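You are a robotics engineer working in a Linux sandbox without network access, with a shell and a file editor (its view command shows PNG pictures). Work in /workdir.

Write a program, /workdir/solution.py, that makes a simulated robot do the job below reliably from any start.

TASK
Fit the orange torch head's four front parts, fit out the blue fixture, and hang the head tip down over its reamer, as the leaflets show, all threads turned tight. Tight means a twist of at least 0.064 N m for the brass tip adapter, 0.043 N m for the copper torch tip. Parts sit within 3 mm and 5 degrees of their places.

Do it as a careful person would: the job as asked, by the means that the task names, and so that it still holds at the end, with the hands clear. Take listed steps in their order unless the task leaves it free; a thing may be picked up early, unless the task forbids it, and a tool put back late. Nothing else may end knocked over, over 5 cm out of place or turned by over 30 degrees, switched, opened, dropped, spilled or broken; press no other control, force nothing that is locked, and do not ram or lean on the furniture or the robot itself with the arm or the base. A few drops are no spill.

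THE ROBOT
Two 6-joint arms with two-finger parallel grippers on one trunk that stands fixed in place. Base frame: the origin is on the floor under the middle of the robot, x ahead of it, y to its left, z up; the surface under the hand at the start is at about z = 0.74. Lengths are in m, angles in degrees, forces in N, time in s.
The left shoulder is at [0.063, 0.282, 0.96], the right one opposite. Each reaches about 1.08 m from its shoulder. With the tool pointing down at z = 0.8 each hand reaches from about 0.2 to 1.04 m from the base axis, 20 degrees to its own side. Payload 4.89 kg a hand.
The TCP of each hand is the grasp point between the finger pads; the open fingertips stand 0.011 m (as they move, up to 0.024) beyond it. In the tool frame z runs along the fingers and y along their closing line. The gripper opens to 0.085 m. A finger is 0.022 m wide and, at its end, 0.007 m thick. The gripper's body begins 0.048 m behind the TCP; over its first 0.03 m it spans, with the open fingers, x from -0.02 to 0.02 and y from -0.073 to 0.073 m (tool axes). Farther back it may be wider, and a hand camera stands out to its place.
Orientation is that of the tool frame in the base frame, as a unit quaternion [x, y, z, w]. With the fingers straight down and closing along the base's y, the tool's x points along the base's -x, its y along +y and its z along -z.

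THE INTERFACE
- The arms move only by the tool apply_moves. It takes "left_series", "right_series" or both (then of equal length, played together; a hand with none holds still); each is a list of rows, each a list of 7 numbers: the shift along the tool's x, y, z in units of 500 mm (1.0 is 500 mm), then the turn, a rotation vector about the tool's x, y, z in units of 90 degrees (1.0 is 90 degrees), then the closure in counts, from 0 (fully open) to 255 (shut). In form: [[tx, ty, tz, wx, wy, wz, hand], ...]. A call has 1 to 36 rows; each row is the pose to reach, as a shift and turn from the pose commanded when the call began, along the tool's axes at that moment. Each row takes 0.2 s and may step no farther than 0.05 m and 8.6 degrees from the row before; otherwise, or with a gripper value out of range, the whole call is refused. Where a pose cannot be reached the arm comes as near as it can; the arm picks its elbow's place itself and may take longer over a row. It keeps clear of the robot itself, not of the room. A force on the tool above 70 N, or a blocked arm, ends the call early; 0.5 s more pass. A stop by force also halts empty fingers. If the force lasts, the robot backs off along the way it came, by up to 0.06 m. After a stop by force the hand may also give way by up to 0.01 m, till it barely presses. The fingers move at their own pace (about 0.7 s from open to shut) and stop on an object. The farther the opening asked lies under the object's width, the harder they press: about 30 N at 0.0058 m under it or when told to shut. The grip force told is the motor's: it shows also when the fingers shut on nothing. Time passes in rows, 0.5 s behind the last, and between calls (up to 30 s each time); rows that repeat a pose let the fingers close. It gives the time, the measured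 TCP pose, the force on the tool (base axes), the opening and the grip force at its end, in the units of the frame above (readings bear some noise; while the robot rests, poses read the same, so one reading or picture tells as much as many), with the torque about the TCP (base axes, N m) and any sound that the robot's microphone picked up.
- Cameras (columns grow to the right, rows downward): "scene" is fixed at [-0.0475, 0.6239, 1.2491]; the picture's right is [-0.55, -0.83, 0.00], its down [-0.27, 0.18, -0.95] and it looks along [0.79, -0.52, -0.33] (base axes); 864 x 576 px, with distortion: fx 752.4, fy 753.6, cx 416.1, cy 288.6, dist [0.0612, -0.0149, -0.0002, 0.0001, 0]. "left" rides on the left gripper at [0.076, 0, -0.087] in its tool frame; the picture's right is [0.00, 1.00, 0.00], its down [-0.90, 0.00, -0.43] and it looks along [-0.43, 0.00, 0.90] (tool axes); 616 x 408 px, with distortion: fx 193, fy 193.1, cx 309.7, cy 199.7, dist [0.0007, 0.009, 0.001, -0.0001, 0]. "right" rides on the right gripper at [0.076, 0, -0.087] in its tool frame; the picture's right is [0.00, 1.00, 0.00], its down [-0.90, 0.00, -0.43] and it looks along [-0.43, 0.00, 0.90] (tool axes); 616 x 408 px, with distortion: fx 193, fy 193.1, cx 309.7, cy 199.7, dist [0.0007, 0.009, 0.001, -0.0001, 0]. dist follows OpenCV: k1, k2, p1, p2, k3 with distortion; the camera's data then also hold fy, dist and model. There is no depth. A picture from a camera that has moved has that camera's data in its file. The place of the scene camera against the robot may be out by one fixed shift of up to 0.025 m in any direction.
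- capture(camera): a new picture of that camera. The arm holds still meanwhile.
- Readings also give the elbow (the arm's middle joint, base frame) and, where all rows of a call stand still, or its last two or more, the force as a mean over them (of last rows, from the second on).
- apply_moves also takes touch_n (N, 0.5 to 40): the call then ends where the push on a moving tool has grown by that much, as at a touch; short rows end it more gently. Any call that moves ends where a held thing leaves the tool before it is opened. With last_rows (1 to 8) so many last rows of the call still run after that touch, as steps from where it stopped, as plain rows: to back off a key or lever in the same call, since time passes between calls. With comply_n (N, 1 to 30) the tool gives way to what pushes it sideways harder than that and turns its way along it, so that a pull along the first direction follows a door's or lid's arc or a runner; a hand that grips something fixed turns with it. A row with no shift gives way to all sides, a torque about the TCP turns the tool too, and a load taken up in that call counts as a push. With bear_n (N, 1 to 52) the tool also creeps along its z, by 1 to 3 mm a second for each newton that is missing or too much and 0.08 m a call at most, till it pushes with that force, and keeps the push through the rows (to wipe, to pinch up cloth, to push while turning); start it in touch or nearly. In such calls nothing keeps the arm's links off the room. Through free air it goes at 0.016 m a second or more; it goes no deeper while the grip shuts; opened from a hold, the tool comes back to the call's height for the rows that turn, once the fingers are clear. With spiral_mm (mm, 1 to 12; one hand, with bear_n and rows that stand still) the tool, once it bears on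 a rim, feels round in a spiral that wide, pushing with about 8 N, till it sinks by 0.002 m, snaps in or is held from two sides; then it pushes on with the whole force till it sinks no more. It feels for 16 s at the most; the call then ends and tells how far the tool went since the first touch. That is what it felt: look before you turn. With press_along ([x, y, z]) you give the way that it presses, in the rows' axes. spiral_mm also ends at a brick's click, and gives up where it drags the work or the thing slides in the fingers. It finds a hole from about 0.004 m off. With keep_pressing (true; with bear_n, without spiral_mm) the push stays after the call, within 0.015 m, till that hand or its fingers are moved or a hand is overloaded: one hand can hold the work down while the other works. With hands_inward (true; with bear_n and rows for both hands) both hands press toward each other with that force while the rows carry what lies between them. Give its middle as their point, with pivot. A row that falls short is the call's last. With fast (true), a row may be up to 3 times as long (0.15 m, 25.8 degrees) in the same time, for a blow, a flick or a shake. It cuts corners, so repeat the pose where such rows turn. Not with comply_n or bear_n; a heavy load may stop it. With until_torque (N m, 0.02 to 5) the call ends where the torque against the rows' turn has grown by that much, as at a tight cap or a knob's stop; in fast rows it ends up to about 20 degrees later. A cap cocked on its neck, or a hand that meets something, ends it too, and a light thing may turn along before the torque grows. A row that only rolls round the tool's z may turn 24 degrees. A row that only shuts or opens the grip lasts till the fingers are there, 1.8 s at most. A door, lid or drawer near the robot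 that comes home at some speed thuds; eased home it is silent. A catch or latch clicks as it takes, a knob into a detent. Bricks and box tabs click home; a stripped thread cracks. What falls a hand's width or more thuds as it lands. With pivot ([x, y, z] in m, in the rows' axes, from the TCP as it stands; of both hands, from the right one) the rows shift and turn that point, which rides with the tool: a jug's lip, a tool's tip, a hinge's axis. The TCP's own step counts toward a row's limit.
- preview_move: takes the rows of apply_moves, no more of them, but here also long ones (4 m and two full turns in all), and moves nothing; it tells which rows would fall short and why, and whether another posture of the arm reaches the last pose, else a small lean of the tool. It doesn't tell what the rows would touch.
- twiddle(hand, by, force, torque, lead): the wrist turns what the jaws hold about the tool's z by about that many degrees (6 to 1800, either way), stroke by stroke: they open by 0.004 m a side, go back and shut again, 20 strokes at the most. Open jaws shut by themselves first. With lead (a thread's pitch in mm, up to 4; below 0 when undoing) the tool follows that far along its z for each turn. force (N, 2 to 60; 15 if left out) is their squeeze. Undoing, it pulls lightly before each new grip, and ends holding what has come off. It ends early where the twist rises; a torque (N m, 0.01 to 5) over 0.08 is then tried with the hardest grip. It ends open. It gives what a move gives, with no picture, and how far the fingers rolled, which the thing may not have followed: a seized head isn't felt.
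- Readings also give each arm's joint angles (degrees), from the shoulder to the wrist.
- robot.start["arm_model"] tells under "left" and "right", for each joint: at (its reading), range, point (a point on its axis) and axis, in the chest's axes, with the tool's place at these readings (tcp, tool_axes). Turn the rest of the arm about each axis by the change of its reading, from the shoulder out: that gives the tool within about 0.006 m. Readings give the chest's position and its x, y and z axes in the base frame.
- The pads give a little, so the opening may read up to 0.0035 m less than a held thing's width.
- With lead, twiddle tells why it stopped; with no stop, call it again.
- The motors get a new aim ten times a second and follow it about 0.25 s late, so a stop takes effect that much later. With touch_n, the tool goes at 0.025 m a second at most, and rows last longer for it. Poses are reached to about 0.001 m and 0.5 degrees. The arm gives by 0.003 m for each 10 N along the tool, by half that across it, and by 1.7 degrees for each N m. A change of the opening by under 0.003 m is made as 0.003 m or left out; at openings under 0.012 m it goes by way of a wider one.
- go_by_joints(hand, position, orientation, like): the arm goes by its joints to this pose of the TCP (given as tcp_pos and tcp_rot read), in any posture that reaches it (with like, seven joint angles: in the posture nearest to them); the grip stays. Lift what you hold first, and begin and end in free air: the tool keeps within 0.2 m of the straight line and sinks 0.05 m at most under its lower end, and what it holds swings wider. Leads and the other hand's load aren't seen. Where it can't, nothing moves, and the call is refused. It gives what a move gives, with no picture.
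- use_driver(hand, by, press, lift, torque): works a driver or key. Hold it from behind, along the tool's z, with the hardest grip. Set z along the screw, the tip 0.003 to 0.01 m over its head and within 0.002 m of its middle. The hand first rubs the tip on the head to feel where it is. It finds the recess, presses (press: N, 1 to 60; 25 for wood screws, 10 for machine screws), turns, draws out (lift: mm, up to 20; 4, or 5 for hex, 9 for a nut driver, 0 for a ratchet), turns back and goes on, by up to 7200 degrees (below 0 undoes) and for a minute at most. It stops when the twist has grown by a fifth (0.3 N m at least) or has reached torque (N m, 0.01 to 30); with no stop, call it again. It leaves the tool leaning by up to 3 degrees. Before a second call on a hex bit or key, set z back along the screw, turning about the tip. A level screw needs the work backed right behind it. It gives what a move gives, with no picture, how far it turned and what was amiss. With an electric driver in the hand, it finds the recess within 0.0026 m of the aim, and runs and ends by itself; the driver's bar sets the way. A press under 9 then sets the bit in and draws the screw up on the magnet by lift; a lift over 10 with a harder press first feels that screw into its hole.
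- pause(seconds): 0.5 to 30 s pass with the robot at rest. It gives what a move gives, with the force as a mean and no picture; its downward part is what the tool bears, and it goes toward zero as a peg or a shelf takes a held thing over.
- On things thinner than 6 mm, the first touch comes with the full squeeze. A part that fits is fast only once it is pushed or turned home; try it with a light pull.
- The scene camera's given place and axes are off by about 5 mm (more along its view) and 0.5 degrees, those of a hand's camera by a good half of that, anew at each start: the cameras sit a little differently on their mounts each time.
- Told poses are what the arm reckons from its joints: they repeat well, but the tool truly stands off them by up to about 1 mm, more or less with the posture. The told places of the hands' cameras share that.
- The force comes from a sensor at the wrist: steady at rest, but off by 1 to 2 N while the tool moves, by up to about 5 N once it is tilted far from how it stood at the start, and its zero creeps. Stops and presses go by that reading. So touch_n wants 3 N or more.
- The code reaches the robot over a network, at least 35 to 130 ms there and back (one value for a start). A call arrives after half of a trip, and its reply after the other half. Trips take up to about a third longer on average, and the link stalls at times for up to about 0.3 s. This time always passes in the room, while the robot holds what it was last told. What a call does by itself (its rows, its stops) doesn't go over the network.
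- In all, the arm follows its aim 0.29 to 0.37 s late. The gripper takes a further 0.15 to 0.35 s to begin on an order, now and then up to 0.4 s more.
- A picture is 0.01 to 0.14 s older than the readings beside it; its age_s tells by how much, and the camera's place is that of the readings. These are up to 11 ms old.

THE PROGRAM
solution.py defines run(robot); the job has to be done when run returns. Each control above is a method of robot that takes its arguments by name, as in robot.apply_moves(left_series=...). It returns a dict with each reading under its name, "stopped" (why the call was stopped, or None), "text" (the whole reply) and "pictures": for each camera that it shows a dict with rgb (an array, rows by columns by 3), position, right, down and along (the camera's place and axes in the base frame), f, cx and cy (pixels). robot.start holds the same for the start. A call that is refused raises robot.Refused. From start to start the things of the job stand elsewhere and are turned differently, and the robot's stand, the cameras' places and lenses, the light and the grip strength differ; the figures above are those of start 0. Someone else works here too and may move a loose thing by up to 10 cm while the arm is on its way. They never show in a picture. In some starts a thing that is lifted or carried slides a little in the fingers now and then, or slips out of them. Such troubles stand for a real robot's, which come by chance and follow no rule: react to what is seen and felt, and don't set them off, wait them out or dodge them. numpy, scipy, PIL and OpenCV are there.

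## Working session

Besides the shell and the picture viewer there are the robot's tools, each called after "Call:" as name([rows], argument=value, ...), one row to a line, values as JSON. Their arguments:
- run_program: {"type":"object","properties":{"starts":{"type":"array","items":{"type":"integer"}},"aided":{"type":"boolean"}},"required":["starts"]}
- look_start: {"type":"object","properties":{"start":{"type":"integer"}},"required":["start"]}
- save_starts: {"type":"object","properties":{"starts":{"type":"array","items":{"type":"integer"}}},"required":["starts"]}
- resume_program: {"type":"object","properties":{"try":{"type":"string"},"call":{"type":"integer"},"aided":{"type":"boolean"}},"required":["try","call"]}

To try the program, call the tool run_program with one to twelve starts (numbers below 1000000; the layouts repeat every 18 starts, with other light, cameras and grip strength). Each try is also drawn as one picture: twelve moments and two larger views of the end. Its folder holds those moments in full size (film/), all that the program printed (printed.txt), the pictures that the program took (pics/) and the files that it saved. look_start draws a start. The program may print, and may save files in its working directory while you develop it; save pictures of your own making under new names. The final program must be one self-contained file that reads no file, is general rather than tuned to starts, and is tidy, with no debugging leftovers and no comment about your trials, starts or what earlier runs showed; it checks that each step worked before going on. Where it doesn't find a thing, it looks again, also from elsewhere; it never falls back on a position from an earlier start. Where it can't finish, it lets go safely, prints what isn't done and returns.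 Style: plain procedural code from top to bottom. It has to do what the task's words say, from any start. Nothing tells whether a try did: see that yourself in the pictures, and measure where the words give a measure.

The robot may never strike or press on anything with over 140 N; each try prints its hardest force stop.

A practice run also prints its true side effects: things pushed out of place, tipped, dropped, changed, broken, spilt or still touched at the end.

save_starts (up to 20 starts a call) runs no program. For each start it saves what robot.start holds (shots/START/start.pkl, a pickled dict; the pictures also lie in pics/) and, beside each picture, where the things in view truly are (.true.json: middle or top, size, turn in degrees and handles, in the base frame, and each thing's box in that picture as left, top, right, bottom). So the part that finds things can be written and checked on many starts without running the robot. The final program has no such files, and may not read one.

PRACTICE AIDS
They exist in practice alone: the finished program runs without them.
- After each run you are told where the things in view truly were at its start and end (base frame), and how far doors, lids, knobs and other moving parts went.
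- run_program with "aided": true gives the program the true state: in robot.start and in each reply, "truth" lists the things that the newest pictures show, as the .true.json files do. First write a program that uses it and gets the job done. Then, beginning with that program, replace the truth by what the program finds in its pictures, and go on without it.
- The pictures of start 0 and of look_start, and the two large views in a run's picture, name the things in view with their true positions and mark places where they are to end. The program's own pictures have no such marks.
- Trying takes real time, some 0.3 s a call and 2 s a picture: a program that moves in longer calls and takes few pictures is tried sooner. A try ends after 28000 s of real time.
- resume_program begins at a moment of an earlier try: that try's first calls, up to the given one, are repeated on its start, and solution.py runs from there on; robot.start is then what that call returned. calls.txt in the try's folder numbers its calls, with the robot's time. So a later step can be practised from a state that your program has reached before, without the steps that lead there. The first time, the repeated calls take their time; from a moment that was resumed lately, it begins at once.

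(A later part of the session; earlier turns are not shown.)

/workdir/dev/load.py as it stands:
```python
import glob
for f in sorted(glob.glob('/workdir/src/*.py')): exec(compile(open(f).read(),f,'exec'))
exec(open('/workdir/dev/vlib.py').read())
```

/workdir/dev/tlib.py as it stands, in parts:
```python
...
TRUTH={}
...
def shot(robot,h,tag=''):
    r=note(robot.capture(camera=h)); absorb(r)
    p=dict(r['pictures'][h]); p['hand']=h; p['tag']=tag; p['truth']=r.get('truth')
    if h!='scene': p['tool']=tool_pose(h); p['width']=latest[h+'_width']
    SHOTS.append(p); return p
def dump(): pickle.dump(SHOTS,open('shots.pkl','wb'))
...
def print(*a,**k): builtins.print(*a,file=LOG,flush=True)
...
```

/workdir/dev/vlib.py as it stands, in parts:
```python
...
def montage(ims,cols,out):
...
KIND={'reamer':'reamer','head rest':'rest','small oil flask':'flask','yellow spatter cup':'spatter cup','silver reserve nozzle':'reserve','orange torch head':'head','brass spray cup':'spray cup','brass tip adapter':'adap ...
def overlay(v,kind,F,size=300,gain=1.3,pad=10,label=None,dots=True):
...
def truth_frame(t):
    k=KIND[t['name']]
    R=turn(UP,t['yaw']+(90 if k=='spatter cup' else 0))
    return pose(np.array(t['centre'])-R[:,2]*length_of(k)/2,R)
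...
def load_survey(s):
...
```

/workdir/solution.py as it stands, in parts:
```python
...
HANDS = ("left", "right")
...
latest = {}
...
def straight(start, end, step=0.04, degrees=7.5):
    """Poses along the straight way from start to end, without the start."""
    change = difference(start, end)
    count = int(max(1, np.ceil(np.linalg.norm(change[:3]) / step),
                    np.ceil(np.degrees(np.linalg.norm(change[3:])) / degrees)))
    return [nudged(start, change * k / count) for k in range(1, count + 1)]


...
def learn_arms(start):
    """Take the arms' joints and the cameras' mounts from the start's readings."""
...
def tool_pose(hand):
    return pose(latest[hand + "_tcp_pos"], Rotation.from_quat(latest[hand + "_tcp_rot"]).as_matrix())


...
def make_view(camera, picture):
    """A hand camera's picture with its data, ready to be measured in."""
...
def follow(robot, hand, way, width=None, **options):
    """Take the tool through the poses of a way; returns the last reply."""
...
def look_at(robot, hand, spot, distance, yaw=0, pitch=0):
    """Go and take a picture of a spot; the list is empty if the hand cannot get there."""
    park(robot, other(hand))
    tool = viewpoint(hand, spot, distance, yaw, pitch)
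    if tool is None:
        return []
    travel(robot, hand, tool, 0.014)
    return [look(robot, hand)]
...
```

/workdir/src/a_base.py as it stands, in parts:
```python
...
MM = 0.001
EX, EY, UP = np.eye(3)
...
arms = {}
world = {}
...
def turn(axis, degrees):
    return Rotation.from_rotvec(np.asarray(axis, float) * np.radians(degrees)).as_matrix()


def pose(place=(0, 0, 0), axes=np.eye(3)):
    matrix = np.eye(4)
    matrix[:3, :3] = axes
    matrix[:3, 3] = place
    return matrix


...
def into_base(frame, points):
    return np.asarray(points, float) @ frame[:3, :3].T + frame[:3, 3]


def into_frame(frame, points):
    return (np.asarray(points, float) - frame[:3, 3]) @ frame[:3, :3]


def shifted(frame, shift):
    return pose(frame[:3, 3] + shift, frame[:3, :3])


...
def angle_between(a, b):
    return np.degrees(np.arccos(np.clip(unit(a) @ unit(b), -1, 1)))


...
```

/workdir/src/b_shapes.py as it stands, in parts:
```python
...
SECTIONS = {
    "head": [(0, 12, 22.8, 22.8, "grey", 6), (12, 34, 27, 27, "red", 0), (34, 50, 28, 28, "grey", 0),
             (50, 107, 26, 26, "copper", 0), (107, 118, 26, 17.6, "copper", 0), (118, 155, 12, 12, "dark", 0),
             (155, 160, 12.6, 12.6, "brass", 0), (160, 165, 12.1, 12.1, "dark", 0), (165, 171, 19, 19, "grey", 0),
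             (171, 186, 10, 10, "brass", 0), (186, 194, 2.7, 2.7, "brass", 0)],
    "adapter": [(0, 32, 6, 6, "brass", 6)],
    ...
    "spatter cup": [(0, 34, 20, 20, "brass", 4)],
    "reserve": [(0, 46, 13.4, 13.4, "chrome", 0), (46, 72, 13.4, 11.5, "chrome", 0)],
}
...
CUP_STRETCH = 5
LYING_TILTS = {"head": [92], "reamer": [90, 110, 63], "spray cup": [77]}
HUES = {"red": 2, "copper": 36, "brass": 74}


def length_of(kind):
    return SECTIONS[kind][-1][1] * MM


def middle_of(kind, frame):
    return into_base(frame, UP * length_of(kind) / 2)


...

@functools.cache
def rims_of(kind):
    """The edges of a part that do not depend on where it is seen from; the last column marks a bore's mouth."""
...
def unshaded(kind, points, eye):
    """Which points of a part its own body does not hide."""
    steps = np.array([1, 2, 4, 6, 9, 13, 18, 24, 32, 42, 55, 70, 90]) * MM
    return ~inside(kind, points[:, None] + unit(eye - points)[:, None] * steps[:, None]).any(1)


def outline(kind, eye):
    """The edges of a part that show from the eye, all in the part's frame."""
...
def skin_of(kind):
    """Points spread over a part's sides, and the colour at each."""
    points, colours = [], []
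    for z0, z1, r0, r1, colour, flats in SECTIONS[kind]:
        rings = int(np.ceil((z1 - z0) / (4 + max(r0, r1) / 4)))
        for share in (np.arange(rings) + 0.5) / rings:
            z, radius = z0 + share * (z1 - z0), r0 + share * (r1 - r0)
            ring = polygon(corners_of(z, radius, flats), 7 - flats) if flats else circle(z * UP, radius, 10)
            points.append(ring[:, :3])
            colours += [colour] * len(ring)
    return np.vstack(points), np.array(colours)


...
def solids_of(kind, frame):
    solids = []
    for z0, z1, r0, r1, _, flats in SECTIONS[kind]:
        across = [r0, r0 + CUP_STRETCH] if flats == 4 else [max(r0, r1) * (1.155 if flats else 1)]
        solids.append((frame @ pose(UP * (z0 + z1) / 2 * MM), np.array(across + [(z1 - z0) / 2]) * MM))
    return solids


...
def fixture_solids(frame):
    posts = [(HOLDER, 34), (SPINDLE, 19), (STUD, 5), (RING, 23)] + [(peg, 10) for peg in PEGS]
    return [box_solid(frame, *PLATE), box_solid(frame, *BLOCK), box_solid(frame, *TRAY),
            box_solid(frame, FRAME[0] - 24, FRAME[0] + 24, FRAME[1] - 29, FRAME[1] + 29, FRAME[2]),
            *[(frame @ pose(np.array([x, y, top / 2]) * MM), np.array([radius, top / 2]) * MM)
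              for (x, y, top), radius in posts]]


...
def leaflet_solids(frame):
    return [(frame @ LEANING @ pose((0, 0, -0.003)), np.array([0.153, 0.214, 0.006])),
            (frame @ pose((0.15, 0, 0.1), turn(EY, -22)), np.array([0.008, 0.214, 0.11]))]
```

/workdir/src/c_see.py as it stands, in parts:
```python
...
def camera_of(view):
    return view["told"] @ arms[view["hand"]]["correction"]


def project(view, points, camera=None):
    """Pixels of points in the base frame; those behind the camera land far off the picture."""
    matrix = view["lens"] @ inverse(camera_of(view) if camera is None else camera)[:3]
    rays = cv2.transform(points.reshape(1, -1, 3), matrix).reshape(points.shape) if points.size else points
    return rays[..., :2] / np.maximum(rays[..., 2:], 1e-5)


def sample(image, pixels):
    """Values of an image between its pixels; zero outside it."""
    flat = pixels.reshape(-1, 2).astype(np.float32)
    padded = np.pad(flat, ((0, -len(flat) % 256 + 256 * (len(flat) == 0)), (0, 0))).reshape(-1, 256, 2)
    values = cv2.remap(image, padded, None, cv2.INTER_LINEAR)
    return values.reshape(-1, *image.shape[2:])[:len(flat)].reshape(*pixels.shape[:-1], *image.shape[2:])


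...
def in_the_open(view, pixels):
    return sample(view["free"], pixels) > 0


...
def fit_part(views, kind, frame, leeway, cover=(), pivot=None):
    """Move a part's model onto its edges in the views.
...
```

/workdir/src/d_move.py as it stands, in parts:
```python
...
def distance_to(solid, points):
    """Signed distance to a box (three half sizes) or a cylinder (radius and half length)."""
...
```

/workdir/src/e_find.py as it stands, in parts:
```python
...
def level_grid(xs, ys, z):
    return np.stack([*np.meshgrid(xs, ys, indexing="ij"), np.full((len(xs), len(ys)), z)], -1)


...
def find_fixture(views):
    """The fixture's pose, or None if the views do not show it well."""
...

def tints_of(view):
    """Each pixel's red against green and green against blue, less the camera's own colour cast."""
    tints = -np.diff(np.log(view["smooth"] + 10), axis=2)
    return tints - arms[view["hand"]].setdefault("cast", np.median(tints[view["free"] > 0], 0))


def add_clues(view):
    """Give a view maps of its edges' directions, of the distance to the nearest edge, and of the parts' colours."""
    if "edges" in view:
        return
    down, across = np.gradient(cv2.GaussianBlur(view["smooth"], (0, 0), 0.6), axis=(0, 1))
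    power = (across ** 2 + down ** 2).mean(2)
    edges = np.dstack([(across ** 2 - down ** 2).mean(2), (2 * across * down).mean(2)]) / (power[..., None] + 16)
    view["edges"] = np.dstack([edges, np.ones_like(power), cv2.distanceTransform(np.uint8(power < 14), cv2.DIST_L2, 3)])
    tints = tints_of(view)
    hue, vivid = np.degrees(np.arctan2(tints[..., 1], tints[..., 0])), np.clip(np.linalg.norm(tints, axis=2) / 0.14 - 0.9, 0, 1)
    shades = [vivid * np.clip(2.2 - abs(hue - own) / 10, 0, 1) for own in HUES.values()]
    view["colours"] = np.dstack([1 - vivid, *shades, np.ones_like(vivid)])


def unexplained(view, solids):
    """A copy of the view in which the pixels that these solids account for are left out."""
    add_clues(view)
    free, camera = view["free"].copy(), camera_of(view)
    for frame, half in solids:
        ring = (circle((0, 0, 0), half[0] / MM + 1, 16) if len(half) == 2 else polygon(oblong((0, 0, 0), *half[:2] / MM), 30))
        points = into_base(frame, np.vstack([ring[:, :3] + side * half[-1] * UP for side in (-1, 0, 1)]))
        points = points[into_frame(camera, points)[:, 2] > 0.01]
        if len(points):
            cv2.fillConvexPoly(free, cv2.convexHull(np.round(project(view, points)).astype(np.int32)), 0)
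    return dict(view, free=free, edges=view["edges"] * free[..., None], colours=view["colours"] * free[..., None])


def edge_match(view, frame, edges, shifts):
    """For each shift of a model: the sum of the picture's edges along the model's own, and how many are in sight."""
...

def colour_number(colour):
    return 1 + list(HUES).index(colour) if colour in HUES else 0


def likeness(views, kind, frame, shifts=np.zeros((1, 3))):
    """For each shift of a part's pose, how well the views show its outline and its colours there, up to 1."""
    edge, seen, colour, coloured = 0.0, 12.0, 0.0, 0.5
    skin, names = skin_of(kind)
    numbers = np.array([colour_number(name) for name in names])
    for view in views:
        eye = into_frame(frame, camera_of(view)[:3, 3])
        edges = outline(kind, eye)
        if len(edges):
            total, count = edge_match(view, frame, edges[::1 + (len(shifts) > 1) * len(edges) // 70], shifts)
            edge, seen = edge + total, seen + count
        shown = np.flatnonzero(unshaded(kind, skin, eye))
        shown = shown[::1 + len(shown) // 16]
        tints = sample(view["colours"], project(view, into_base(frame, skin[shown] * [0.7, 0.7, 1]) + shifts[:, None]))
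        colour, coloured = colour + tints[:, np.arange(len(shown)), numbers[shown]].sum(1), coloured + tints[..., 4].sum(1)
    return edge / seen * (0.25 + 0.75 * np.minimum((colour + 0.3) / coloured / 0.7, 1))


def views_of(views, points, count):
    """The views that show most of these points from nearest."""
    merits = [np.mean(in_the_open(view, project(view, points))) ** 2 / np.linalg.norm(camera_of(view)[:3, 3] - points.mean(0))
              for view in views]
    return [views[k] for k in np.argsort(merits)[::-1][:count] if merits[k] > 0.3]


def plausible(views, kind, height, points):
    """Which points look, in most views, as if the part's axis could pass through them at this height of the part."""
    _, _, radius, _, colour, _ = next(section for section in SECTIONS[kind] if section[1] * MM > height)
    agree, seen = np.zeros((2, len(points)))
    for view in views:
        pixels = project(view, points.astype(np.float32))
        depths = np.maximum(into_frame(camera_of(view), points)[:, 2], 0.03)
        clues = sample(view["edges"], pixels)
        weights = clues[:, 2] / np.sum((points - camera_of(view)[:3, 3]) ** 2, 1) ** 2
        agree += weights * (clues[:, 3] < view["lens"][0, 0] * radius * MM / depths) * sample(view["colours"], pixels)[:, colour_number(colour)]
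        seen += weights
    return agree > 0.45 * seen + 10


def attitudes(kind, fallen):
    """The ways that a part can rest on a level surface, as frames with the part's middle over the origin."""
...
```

View /workdir/v/a.png

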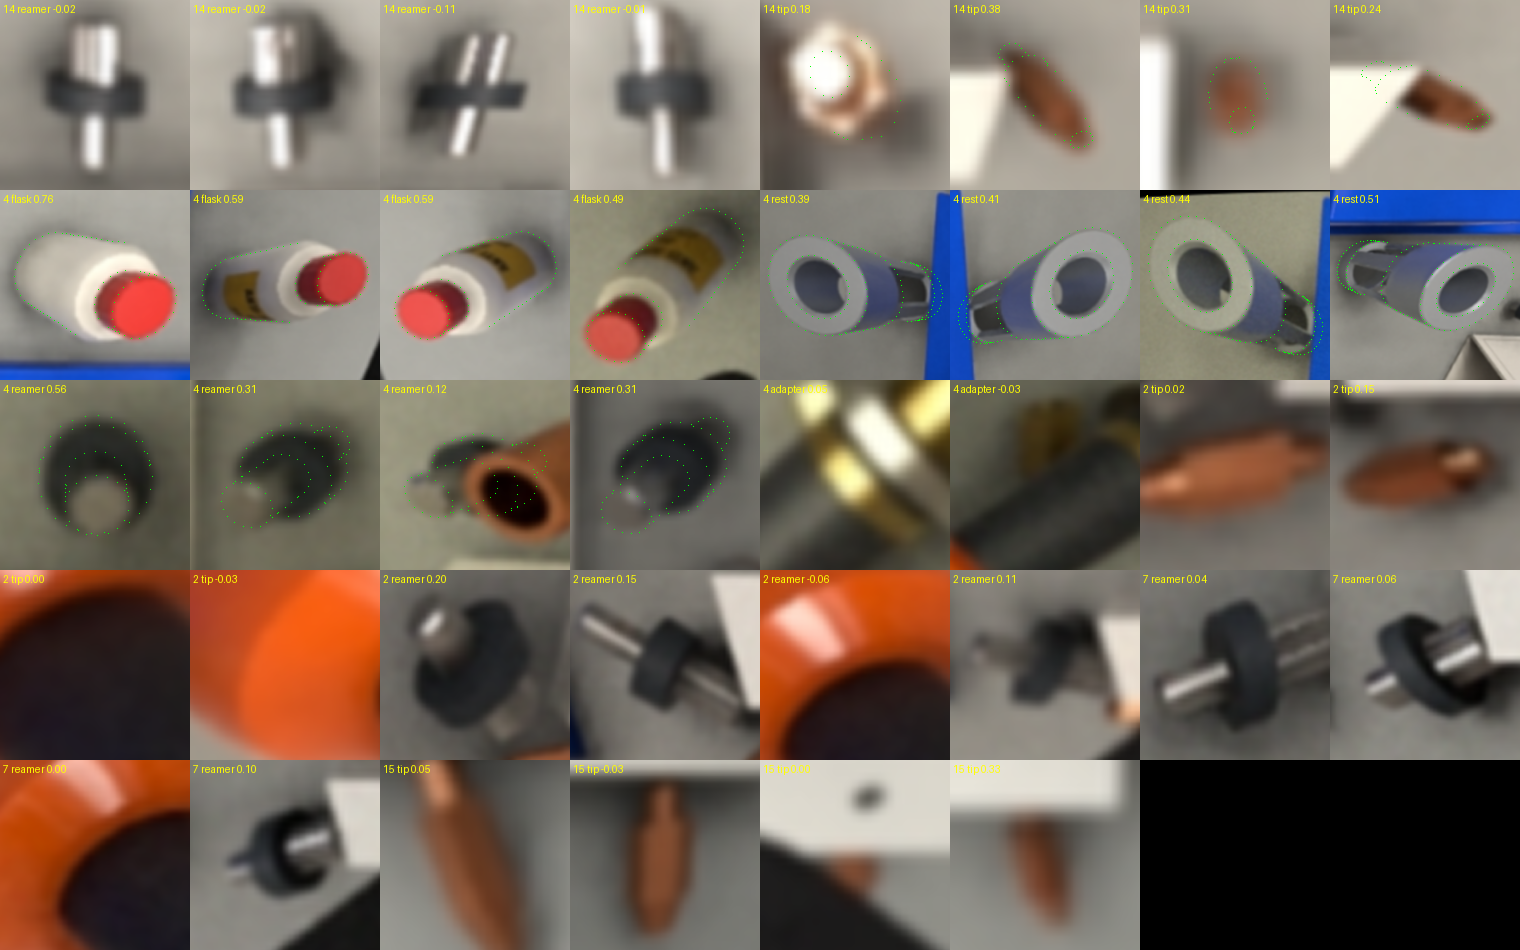

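```bash
cd /workdir && python - <<'EOF'
s=open('src/b_shapes.py').read()
s=s.replace('"grey"','"plain"').replace('"chrome"','"plain"')
s=s.replace('(0, 14, 5.3, 5.3, "dark", 0), (14, 21.7, 12.5, 12.5, "dark", 0), (21.7, 38, 6.6, 6.6, "plain", 0)','(0, 14, 4, 4, "plain", 0), (14, 21.7, 12.5, 12.5, "dark", 0), (21.7, 38, 6.5, 6.5, "plain", 0)')
s=s.replace('(12, 34, 27, 27, "red", 0)','(12, 34, 27, 27, "plain", 0)')
s=s.replace('LYING_TILTS =','''# Heights on each part's axis at which it is easiest to tell from the table.
MARKS = {"head": (80, 137, 58, 102), "adapter": (16, 4, 28), "diffuser": (11, 2, 20), "tip": (15, 8, 23), "nozzle": (40, 14, 68),
         "reamer": (18,), "rest": (100, 10, 55), "spray cup": (13, 3, 23), "flask": (86, 8, 40), "spatter cup": (17,),
         "reserve": (36, 5, 20, 52, 67)}
LYING_TILTS =''')
s=s.replace('HUES = {"red": 2, "copper": 36, "brass": 74}','HUES = {"red": 2, "copper": 36, "brass": 74}\nCOLOURS = ["plain", "dark", *HUES]')
s=s.replace('''            colours += [colour] * len(ring)''','''            colours += [colour_number(colour)] * len(ring)''').replace('''@functools.cache
def skin_of''','''def colour_number(colour):
    return COLOURS.index(colour) if colour in COLOURS else 0


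@functools.cache
def skin_of''')
open('src/b_shapes.py','w').write(s)
s=open('src/e_find.py').read()
a=s.index('def tints_of'); b=s.index('def unexplained')
s=s[:a]+'''def add_clues(view):
    """Give a view maps of its edges' directions, of the parts' colours, and of the distances to edges and colours."""
    if "edges" in view:
        return
    free = view["free"] > 0
    down, across = np.gradient(cv2.GaussianBlur(view["smooth"], (0, 0), 0.6), axis=(0, 1))
    power = (across ** 2 + down ** 2).mean(2)
    edges = np.dstack([(across ** 2 - down ** 2).mean(2), (2 * across * down).mean(2)]) / (power[..., None] + 16)
    view["edges"] = np.dstack([edges, np.ones_like(power)])
    tints = -np.diff(np.log(view["smooth"] + 10), axis=2)
    tints -= arms[view["hand"]].setdefault("cast", np.median(tints[free], 0))
    hue = np.degrees(np.arctan2(tints[..., 1], tints[..., 0]))
    vivid = np.clip(np.linalg.norm(tints, axis=2) / 0.14 - 0.9, 0, 1)
    light = view["smooth"].max(2)
    dark = np.clip(3.6 - 5 * light / np.percentile(light[free], 60), 0, 1) * (1 - 0.7 * vivid)
    shades = [dark] + [vivid * np.clip(2.2 - abs(hue - own) / 10, 0, 1) for own in HUES.values()]
    view["colours"] = np.dstack([np.ones_like(dark), *shades]).astype(np.float32)
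    view["marked"] = [power > 14] + [shade > 0.5 for shade in shades]


'''+s[b:]
s=s.replace('''    return dict(view, free=free, edges=view["edges"] * free[..., None], colours=view["colours"] * free[..., None])''','''    distances = [cv2.distanceTransform(1 - marked * free, cv2.DIST_L2, 3) for marked in view["marked"]]
    return dict(view, free=free, distances=distances,
                edges=view["edges"] * free[..., None], colours=view["colours"] * free[..., None])''')
a=s.index('def colour_number')
s=s[:a]+'''def likeness(views, kind, frame, shifts=np.zeros((1, 3))):
    """For each shift of a part's pose, how well the views show its outline and its colours there, up to 1."""
    edge, seen, colour, coloured = np.zeros(len(shifts)), 12.0, 0.3, 0.3
    skin, numbers = skin_of(kind)
    for view in views:
        eye = into_frame(frame, camera_of(view)[:3, 3])
        edges = outline(kind, eye)
        total, count = edge_match(view, frame, edges[::1 + (len(shifts) > 1) * len(edges) // 70], shifts)
        edge, seen = edge + total, seen + count
        if numbers.any():
            shown = np.flatnonzero(unshaded(kind, skin, eye) & (numbers > 0))
            shown = shown[::1 + len(shown) // 16]
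            tints = sample(view["colours"], project(view, into_base(frame, skin[shown] * [0.7, 0.7, 1]) + shifts[:, None]))
            colour, coloured = colour + tints[:, np.arange(len(shown)), numbers[shown]].sum(1), coloured + tints[..., 0].sum(1)
    return edge / seen * (0.2 + 0.8 * np.minimum(colour / coloured / 0.7, 1))


def views_of(views, kind, frame, count):
    """The views that show most of the part from nearest."""
    points = into_base(frame, skin_of(kind)[0][::3])
    merits = [np.mean(in_the_open(view, project(view, points))) ** 2 / np.linalg.norm(camera_of(view)[:3, 3] - points.mean(0))
              for view in views]
    return [views[k] for k in np.argsort(merits)[::-1][:count] if merits[k] > 0.3]


def plausible(views, kind, height, points):
    """Which points look, in most views, as if the part's axis passed through them at this height of the part."""
    _, _, radius, _, colour, _ = next(section for section in SECTIONS[kind] if section[1] > height)
    agree, seen = np.zeros((2, len(points)))
    for view in views if len(points) else ():
        pixels = project(view, points)
        local = into_frame(camera_of(view), points)
        weights = in_the_open(view, pixels) / np.sum(local ** 2, 1) ** 2
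        apart = sample(view["distances"][colour_number(colour)], pixels) * local[:, 2] / view["lens"][0, 0]
        agree += weights * (apart < radius * MM * (0.5 if colour_number(colour) else 1))
        seen += weights
    return agree > 0.55 * seen + 10


def attitudes(kind, fallen):
    """The ways that a part can rest on a level surface, as frames with the part's first mark over the origin."""
    period = {"spatter cup": 180}.get(kind, 1)
    if fallen:
        yaws = np.arange(0, 360, np.clip(0.6 / length_of(kind), 4, 15))
        turns = [turn(UP, yaw) @ turn(EX, tilt) @ turn(UP, spin)
                 for yaw in yaws for tilt in LYING_TILTS.get(kind, [90]) for spin in range(0, period, 90)]
        turns += [turn(UP, spin) @ turn(EX, 180) for spin in range(0, period, 6) if kind not in ("head", "tip")]
    else:
        turns = [turn(UP, spin) for spin in range(0, period, 6)]
    return [pose([*-axes[:2, 2] * MARKS[kind][0] * MM, -np.min(rims_of(kind)[:, :3] @ axes[2])], axes) for axes in turns]


def search(views, kind, spots, fallen, solids):
    """The likeliest poses of a part that rests on one of the spots, clear of the solids."""
    first, *others = MARKS[kind]
    found, hopeful = [], {}
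    for frame in attitudes(kind, fallen):
        level = round(into_base(frame, first * MM * UP)[2], 3)
        if level not in hopeful:
            hopeful[level] = spots[plausible(views, kind, first, spots + level * UP)]
        left = hopeful[level]
        for height in others:
            left = left[plausible(views, kind, height, left + into_base(frame, height * MM * UP))]
        for solid in solids if len(left) else ():
            left = left[distance_to(solid, left + middle_of(kind, frame)) > 0.002]
        tiles = np.floor(left[:, :2] / 0.05) @ [1000, 1]
        for tile in np.unique(tiles):
            group = left[tiles == tile]
            there = shifted(frame, group.mean(0))
            scores = likeness(views_of(views, kind, there, 3), kind, there, group - group.mean(0))
            found.append((scores.max(), shifted(frame, group[scores.argmax()])))
    return [frame for _, frame in sorted(found, key=lambda one: -one[0])]


def resting_fit(views, kind, frame, slack=0.002):
    """Fit a part that keeps resting as it does; returns its pose and its likeness."""
    near = views_of(views, kind, frame, 4)
    frame, _ = fit_part(near, kind, frame, [slack, slack, 0.0004, 0, 0, min(0.2, 2 * slack / length_of(kind))])
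    return frame, likeness(near, kind, frame)[0]


def table_spots(x0, x1, y0, y1):
    return into_base(world["fixture"], level_grid(np.arange(x0, x1, 0.0025), np.arange(y0, y1, 0.0025), 0).reshape(-1, 3))
'''
open('src/e_find.py','w').write(s)
EOF
cat > /tmp/t.py <<'EOF'
exec(open('/workdir/dev/load.py').read())
for s in [int(a) for a in sys.argv[1:]]:
    V0,V,T=load_survey(s)
    fixed=fixture_solids(world['fixture']); cover=[]
    for t in T:
        if 'leaflet' in t['name']: cover+=leaflet_solids(pose([*t['centre'][:2],.74],turn(UP,t['yaw']+90))@pose([-.093,0,0]))
    spots=table_spots(-.28,.32,-.72,.42); W0=[unexplained(v,cover) for v in V]; W=[unexplained(v,fixed) for v in W0]
    line='start %d'%s; t1=time.time()
    for k in ['head','spatter cup','flask','rest','nozzle','reserve','reserve','reserve','spray cup','reamer','diffuser','adapter','tip']:
        t0=time.time(); res=[]
        homes={'head':(0,0,16),'tip':(55,190,12),'reamer':(55,140,4)}
        if k in homes: res.append(resting_fit(W0,k,world['fixture']@pose(np.array(homes[k])*MM),0.0005))
        for fallen in (0,1):
            if res and max(r[1] for r in res)>0.45: break
            res+=[resting_fit(W,k,F) for F in search(W,k,spots,fallen,fixed+cover)[:6]]
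        good=lambda F:min(np.linalg.norm(t['centre']-middle_of(k,F))+abs(t['tilt']-angle_between(F[:3,2],UP))*2e-4 for t in T if KIND.get(t['name'])==k)<0.005
        F,sc=max(res,key=lambda r:r[1]) if res else (pose(),0)
        line+=' | %s %.2f/%.2f%s'%(k[:6],max([r[1] for r in res if good(r[0])]+[0]),max([r[1] for r in res if not good(r[0])]+[0]),'' if good(F) else ' BAD')+(' %ds'%(time.time()-t0) if time.time()-t0>5 else '')
        cover+=solids_of(k,F); W=[unexplained(v,solids_of(k,F)) for v in W]; W0=[unexplained(v,solids_of(k,F)) for v in W0]
    print(line,'%ds'%(time.time()-t1),flush=True)
EOF
export OMP_NUM_THREADS=1 OPENBLAS_NUM_THREADS=1; (python /tmp/t.py 2 4 5 7 8 > /tmp/o1 2>&1 &  python /tmp/t.py 11 12 13 14 15 > /tmp/o2 2>&1; wait); cat /tmp/o1 /tmp/o2
```

```text
start 2 | head 0.61/0.00 | spatte 0.85/0.00 | flask 0.65/0.09 | rest 0.53/0.16 | nozzle 0.47/0.10 | reserv 0.65/0.10 | reserv 0.62/0.18 | reserv 0.61/0.19 | spray  0.78/0.04 | reamer 0.30/0.32 BAD 42s | diffus 0.67/0.26 | adapte 0.70/0.14 | tip 0.26/0.05 61s
start 4 | head 0.45/0.22 6s | spatte 0.83/0.00 | flask 0.68/0.29 | rest 0.49/0.23 | nozzle 0.68/0.00 | reserv 0.59/0.26 | reserv 0.59/0.30 | reserv 0.57/0.30 | spray  0.77/0.00 | reamer 0.42/0.44 BAD 50s | diffus 0.68/0.34 | adapte 0.00/0.00 BAD | tip 0.46/0.00 73s
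start 5 | head 0.56/0.21 7s | spatte 0.85/0.45 | flask 0.58/0.11 | rest 0.59/0.32 | nozzle 0.67/0.02 | reserv 0.65/0.27 | reserv 0.61/0.27 | reserv 0.57/0.27 | spray  0.65/0.06 | reamer 0.51/0.00 | diffus 0.68/0.21 | adapte 0.70/0.12 | tip 0.35/0.04 28s
start 7 | head 0.63/0.00 | spatte 0.72/0.00 | flask 0.68/0.48 | rest 0.61/0.15 | nozzle 0.75/0.00 | reserv 0.60/0.21 | reserv 0.59/0.21 | reserv 0.56/0.21 | spray  0.77/0.13 | reamer 0.44/0.32 47s | diffus 0.69/0.30 | adapte 0.70/0.20 | tip 0.50/0.00 66s
start 8 | head 0.58/0.14 | spatte 0.84/0.00 | flask 0.67/0.05 | rest 0.55/0.16 | nozzle 0.76/0.12 | reserv 0.52/0.21 | reserv 0.52/0.21 | reserv 0.51/0.21 | spray  0.72/0.45 | reamer 0.56/0.00 | diffus 0.45/0.45 BAD 13s | adapte 0.46/0.16 | tip 0.49/0.00 32s
start 11 | head 0.55/0.31 7s | spatte 0.72/0.00 | flask 0.68/0.05 | rest 0.52/0.22 | nozzle 0.52/0.06 | reserv 0.64/0.22 | reserv 0.60/0.22 | reserv 0.56/0.22 | spray  0.79/0.12 | reamer 0.51/0.00 | diffus 0.70/0.28 | adapte 0.53/0.02 | tip 0.47/0.00 24s
start 12 | head 0.65/0.00 | spatte 0.86/0.00 | flask 0.63/0.07 | rest 0.57/0.28 | nozzle 0.75/0.23 | reserv 0.62/0.23 | reserv 0.55/0.23 | reserv 0.55/0.23 | spray  0.48/0.12 | reamer 0.35/0.41 BAD 39s | diffus 0.59/0.28 | adapte 0.66/0.00 | tip 0.37/0.04 56s
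start 13 | head 0.47/0.12 | spatte 0.81/0.00 | flask 0.65/0.29 | rest 0.55/0.16 | nozzle 0.68/0.06 | reserv 0.67/0.20 | reserv 0.63/0.20 | reserv 0.43/0.38 16s | spray  0.82/0.04 | reamer 0.50/0.00 | diffus 0.68/0.31 | adapte 0.58/0.00 | tip 0.47/0.00 38s
start 14 | head 0.63/0.00 | spatte 0.84/0.00 | flask 0.64/0.12 | rest 0.62/0.18 | nozzle 0.81/0.17 | reserv 0.68/0.19 | reserv 0.59/0.19 | reserv 0.59/0.19 | spray  0.75/0.09 | reamer 0.29/0.21 39s | diffus 0.73/0.25 | adapte 0.65/0.01 | tip 0.38/0.04 59s
start 15 | head 0.63/0.00 | spatte 0.83/0.00 | flask 0.59/0.06 | rest 0.54/0.25 | nozzle 0.78/0.15 | reserv 0.57/0.21 | reserv 0.59/0.23 | reserv 0.41/0.39 16s | spray  0.77/0.14 | reamer 0.45/0.40 42s | diffus 0.65/0.35 | adapte 0.74/0.01 | tip 0.32/0.18 78s
```

```bash
cd /workdir && cat > /tmp/t3.py <<'EOF'
exec(open('/workdir/dev/load.py').read())
ims=[]
for s,k,n in ((2,'reamer',0),(4,'reamer',0),(12,'reamer',0),(14,'reamer',0),(8,'diffuser',0),(2,'tip',0)):
    V0,V,T=load_survey(s)
    fixed=fixture_solids(world['fixture']); cover=[]
    for t in T:
        if 'leaflet' in t['name']: cover+=leaflet_solids(pose([*t['centre'][:2],.74],turn(UP,t['yaw']+90))@pose([-.093,0,0]))
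        elif t['tilt']<5 and KIND[t['name']]!=k: cover+=solids_of(KIND[t['name']],truth_frame(t))
    t=[t for t in T if KIND.get(t['name'])==k][n]; x,y,_=into_frame(world['fixture'],t['centre'])
    W=[unexplained(v,cover+fixed) for v in V]
    if k=='reamer':
        sp=table_spots(-.28,.32,-.72,.42); ok=sp[plausible(W,k,18,sp+.012*UP)]; tl,c=np.unique(np.floor(into_frame(world['fixture'],ok)[:,:2]/.1),axis=0,return_counts=True); print(len(ok),[(*a.astype(int).tolist(),int(b)) for a,b in zip(tl,c)])
    spots=table_spots(x-.03,x+.03,y-.03,y+.03); res=[]
    for fallen in (0,1):
        for F in search(W,k,spots,fallen,fixed+cover)[:12 if fallen else 1]:
            F,sc=resting_fit(W,k,F); sh=fit_part(views_of(W,k,F,4),k,F,[0]*6)[1]
            res.append((round(sc,2),round(sh,2),round(angle_between(F[:3,2],UP)),round(np.degrees(np.arctan2(F[1,2],F[0,2]))),F))
    res.sort(key=lambda r:-r[0]); print(s,k,t['tilt'],t['yaw'],[tuple(map(float,r[:4])) for r in res[:9]])
    F=res[0][4]
    for v in views_of(W,k,F,4): ims.append(overlay(dict(v,smooth=v['smooth']*(.7+.3*v['free'][...,None])),k,F,190,1.2,6,'%d %s %.2f'%(s,k,likeness([v],k,F)[0])))
montage(ims,8,'/workdir/v/a.png')
EOF
python /tmp/t3.py
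```

```text
8358 [(-3, -8, 12), (-3, -7, 275), (-3, -6, 280), (-3, -5, 290), (-3, -4, 695), (-3, -3, 720), (-3, -2, 720), (-3, -1, 720), (-3, 0, 720), (-3, 1, 428), (-3, 2, 400), (-3, 3, 378), (-3, 4, 63), (-2, -5, 33), (-2, -4, 24), (-2, -2, 35), (-2, -1, 10), (-1, -6, 14), (-1, -1, 60), (-1, 0, 30), (0, -6, 8), (0, -5, 20), (0, -4, 13), (0, -3, 72), (0, -2, 107), (0, 0, 418), (0, 1, 232), (0, 2, 62), (1, -6, 27), (1, -5, 207), (1, -3, 33), (1, -2, 11), (1, -1, 43), (1, 3, 150), (1, 4, 40), (2, -7, 5), (2, -6, 29), (2, -5, 25), (2, -4, 35), (2, -3, 102), (2, -2, 170), (2, -1, 116), (2, 0, 173), (2, 4, 25), (3, -7, 9), (3, -3, 116), (3, -2, 72), (3, 0, 131)]
2 reamer 111 -25.0 [(0.3, 0.52, 110.0, 49.0), (0.3, 0.52, 110.0, 50.0), (0.23, 0.37, 63.0, -127.0), (0.2, 0.35, 63.0, -122.0), (0.19, 0.41, 90.0, 54.0), (0.17, 0.29, 90.0, -55.0), (0.17, 0.27, 63.0, 39.0), (0.15, 0.33, 90.0, -135.0), (0.12, 0.28, 90.0, -29.0)]
8969 [(-3, -8, 1), (-3, -7, 190), (-3, -6, 200), (-3, -5, 197), (-3, -4, 688), (-3, -3, 748), (-3, -2, 749), (-3, -1, 733), (-3, 0, 716), (-3, 1, 329), (-3, 2, 360), (-3, 3, 352), (-3, 4, 56), (-2, -5, 31), (-2, -4, 97), (-2, -3, 22), (-2, -2, 39), (-2, 0, 5), (-2, 1, 330), (-2, 2, 174), (-1, -6, 13), (-1, -5, 70), (-1, -4, 152), (-1, 0, 406), (-1, 1, 123), (0, -6, 30), (0, -5, 24), (0, -4, 11), (0, -3, 61), (0, -2, 129), (0, -1, 48), (0, 0, 30), (0, 1, 96), (0, 2, 58), (1, -5, 75), (1, -4, 60), (1, -3, 6), (1, -2, 134), (1, 0, 334), (1, 1, 63), (1, 2, 34), (1, 3, 165), (1, 4, 17), (2, -4, 57), (2, -3, 228), (2, -1, 5), (2, 0, 265), (2, 3, 37), (2, 4, 23), (3, -4, 107), (3, -3, 35), (3, 0, 56)]
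4 reamer 0 121.0 [(0.43, 0.44, 180.0, -152.0), (0.42, 0.5, 0.0, 126.0), (0.3, 0.36, 63.0, -134.0), (0.3, 0.34, 63.0, -125.0), (0.28, 0.36, 110.0, 57.0), (0.27, 0.29, 110.0, 29.0), (0.26, 0.32, 63.0, -143.0), (0.26, 0.33, 110.0, 43.0), (0.24, 0.32, 63.0, -112.0)]
8654 [(-3, -8, 45), (-3, -7, 363), (-3, -6, 392), (-3, -5, 372), (-3, -4, 709), (-3, -3, 514), (-3, -2, 759), (-3, -1, 720), (-3, 0, 719), (-3, 1, 403), (-3, 2, 439), (-3, 3, 434), (-3, 4, 70), (-2, -4, 41), (-2, -3, 16), (-2, -2, 7), (-2, 0, 16), (-1, -6, 11), (-1, -5, 40), (-1, -2, 81), (-1, 0, 20), (0, -6, 12), (0, -5, 103), (0, 0, 370), (0, 1, 223), (0, 2, 97), (1, -3, 56), (1, 0, 82), (1, 1, 11), (2, -7, 73), (2, -6, 51), (2, -3, 621), (2, 0, 308), (2, 3, 175), (2, 4, 45), (3, -7, 114), (3, -3, 33), (3, 0, 109)]
12 reamer 90 24.0 [(0.35, 0.57, 90.0, 115.0), (0.35, 0.53, 90.0, -65.0), (0.35, 0.54, 90.0, -67.0), (0.34, 0.38, 110.0, -53.0), (0.34, 0.57, 90.0, 113.0), (0.33, 0.38, 110.0, -52.0), (0.31, 0.37, 63.0, 122.0), (0.3, 0.36, 63.0, 120.0), (0.28, 0.38, 110.0, -78.0)]
7191 [(-3, -8, 35), (-3, -7, 272), (-3, -6, 279), (-3, -5, 280), (-3, -4, 636), (-3, -3, 746), (-3, -2, 732), (-3, -1, 721), (-3, 0, 720), (-3, 1, 382), (-3, 2, 360), (-3, 3, 352), (-3, 4, 56), (-2, -6, 74), (-2, -2, 29), (-2, 1, 2), (-1, -7, 3), (-1, -6, 16), (-1, -5, 58), (-1, 0, 32), (-1, 1, 131), (-1, 2, 62), (-1, 3, 11), (0, -6, 36), (0, -5, 31), (0, -4, 7), (0, -3, 4), (0, 0, 170), (0, 1, 302), (0, 2, 95), (1, -7, 39), (1, -6, 14), (1, -4, 1), (1, -3, 38), (1, 2, 7), (1, 3, 167), (1, 4, 36), (2, -3, 241), (2, -1, 6), (3, -3, 8)]
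14 reamer 110 63.0 [(0.3, 0.6, 110.0, -178.0), (0.3, 0.6, 110.0, -178.0), (0.22, 0.47, 63.0, -3.0), (0.21, 0.43, 90.0, -165.0), (0.21, 0.42, 110.0, 13.0), (0.2, 0.41, 90.0, 178.0), (0.2, 0.42, 110.0, 11.0), (0.17, 0.34, 63.0, 159.0), (0.17, 0.32, 63.0, -156.0)]
8 diffuser 0 142.0 [(0.45, 0.5, 0.0, -179.0), (0.45, 0.5, 180.0, 1.0), (0.23, 0.31, 90.0, -172.0), (0.23, 0.32, 90.0, -59.0), (0.22, 0.27, 90.0, -73.0), (0.22, 0.29, 90.0, 11.0), (0.22, 0.26, 90.0, 107.0), (0.22, 0.29, 90.0, -61.0), (0.22, 0.29, 90.0, 9.0)]
2 tip 90 11.0 [(0.27, 0.55, 90.0, -79.0), (0.26, 0.54, 90.0, -77.0), (0.26, 0.54, 90.0, -80.0), (0.24, 0.55, 90.0, 100.0), (0.24, 0.55, 90.0, 99.0), (0.24, 0.55, 90.0, 97.0), (0.24, 0.55, 90.0, 96.0), (0.23, 0.52, 90.0, -84.0), (0.14, 0.46, 90.0, -64.0)]
(1520, 570)
```

View /workdir/v/a.png

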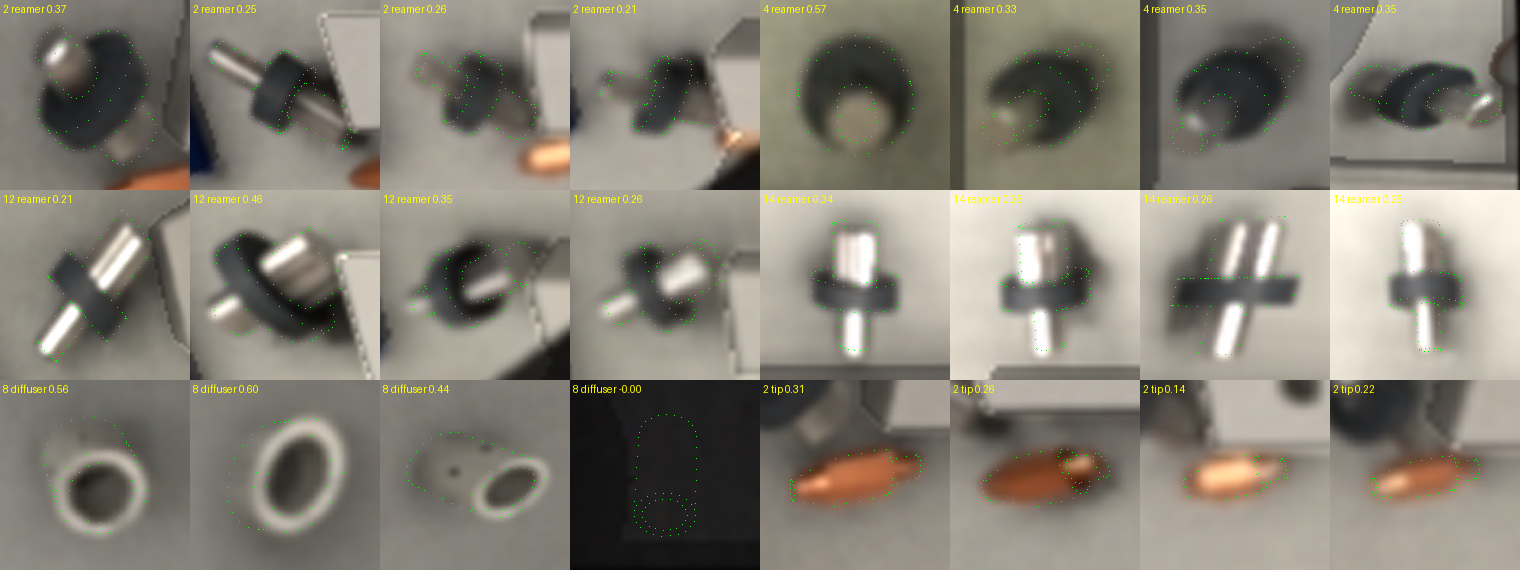

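```bash
cd /workdir
cat > dev/p7.py <<'EOF'
def look(robot,h,tag=''): return make_view(h,shot(robot,h,TAG[0]))
TAG=['']
def obstacles(): return world['solids']
KIND={'reamer':'reamer','head rest':'rest','small oil flask':'flask','yellow spatter cup':'spatter cup','silver reserve nozzle':'reserve','orange torch head':'head','brass spray cup':'spray cup','brass tip adapter':'adapter','white gas diffuser':'diffuser','copper torch tip':'tip','copper torch nozzle':'nozzle'}
def run(robot):
  try:
    import glob
    latest.update(robot.start); learn_arms(robot.start)
    d,T=min((pickle.load(open(f,'rb')) for f in glob.glob('/workdir/runs/01[23]_*/start.pkl')),key=lambda x:np.linalg.norm(np.subtract(x[0]['left_tcp_pos'],latest['left_tcp_pos'])))
    TRUTH.update(T)
    F=find_fixture([make_view(h,robot.start['pictures'][h]) for h in HANDS])
    for h in HANDS:
        T=tool_pose(h); follow(robot,h,straight(T,shifted(T,UP*max(0,1.1-T[2,3]))))
    S=[(F@pose([0.1,0,-.1]),np.array([0.35,1,0.1]))]+fixture_solids(F)
    for n,t in TRUTH.items():
        if 'leaflet' in n: S+=leaflet_solids(pose([*t['centre'][:2],.74],turn(UP,t['yaw']+90))@pose([-.093,0,0]))
        elif t['tilt']<10: S+=solids_of(KIND[t['name']],pose(t['centre']-UP*length_of(KIND[t['name']])/2))
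        else: S.append((pose(t['centre']),np.array([t['size'][2]/2,t['centre'][2]-.74])))
    world['solids']=S; h='left'
    for yaw,pitch in ((100,-10),(-100,-10),(0,10)): look_at(robot,h,into_base(F,[0,-.12,0.02]),0.25,yaw,pitch)
    for n,t in list(TRUTH.items()):
        k=KIND.get(t['name']); TAG[0]=k
        if k in('tip','reamer') and t['yaw']!=-90:
            for yaw,pitch in ((-120,10),(-60,-30),(0,10),(60,30),(120,10)): look_at(robot,h,np.array(t['centre']),0.125,yaw,pitch)
        if k=='head' and t['yaw']!=-90:
            for yaw in (-150,-90,-30,30,90,150): look_at(robot,h,np.array([*t['centre'][:2],.76]),0.22,yaw,35)
  finally:
    dump(); pickle.dump((robot.start,TRUTH),open('start.pkl','wb'))
EOF
cat src/*.py dev/tlib.py dev/p7.py > solution.py
cat > /tmp/t4.py <<'EOF'
exec(open('/workdir/dev/load.py').read())
V0,V,T=load_survey(8)
montage([Image.fromarray(np.clip(v['smooth']*1.5+(1-v['free'][...,None])*[0,50,0],0,255).astype(np.uint8)) for v in (V0[0],V[2])],2,'/workdir/v/a.png')
EOF
python /tmp/t4.py
```

```text
(1232, 408)
```

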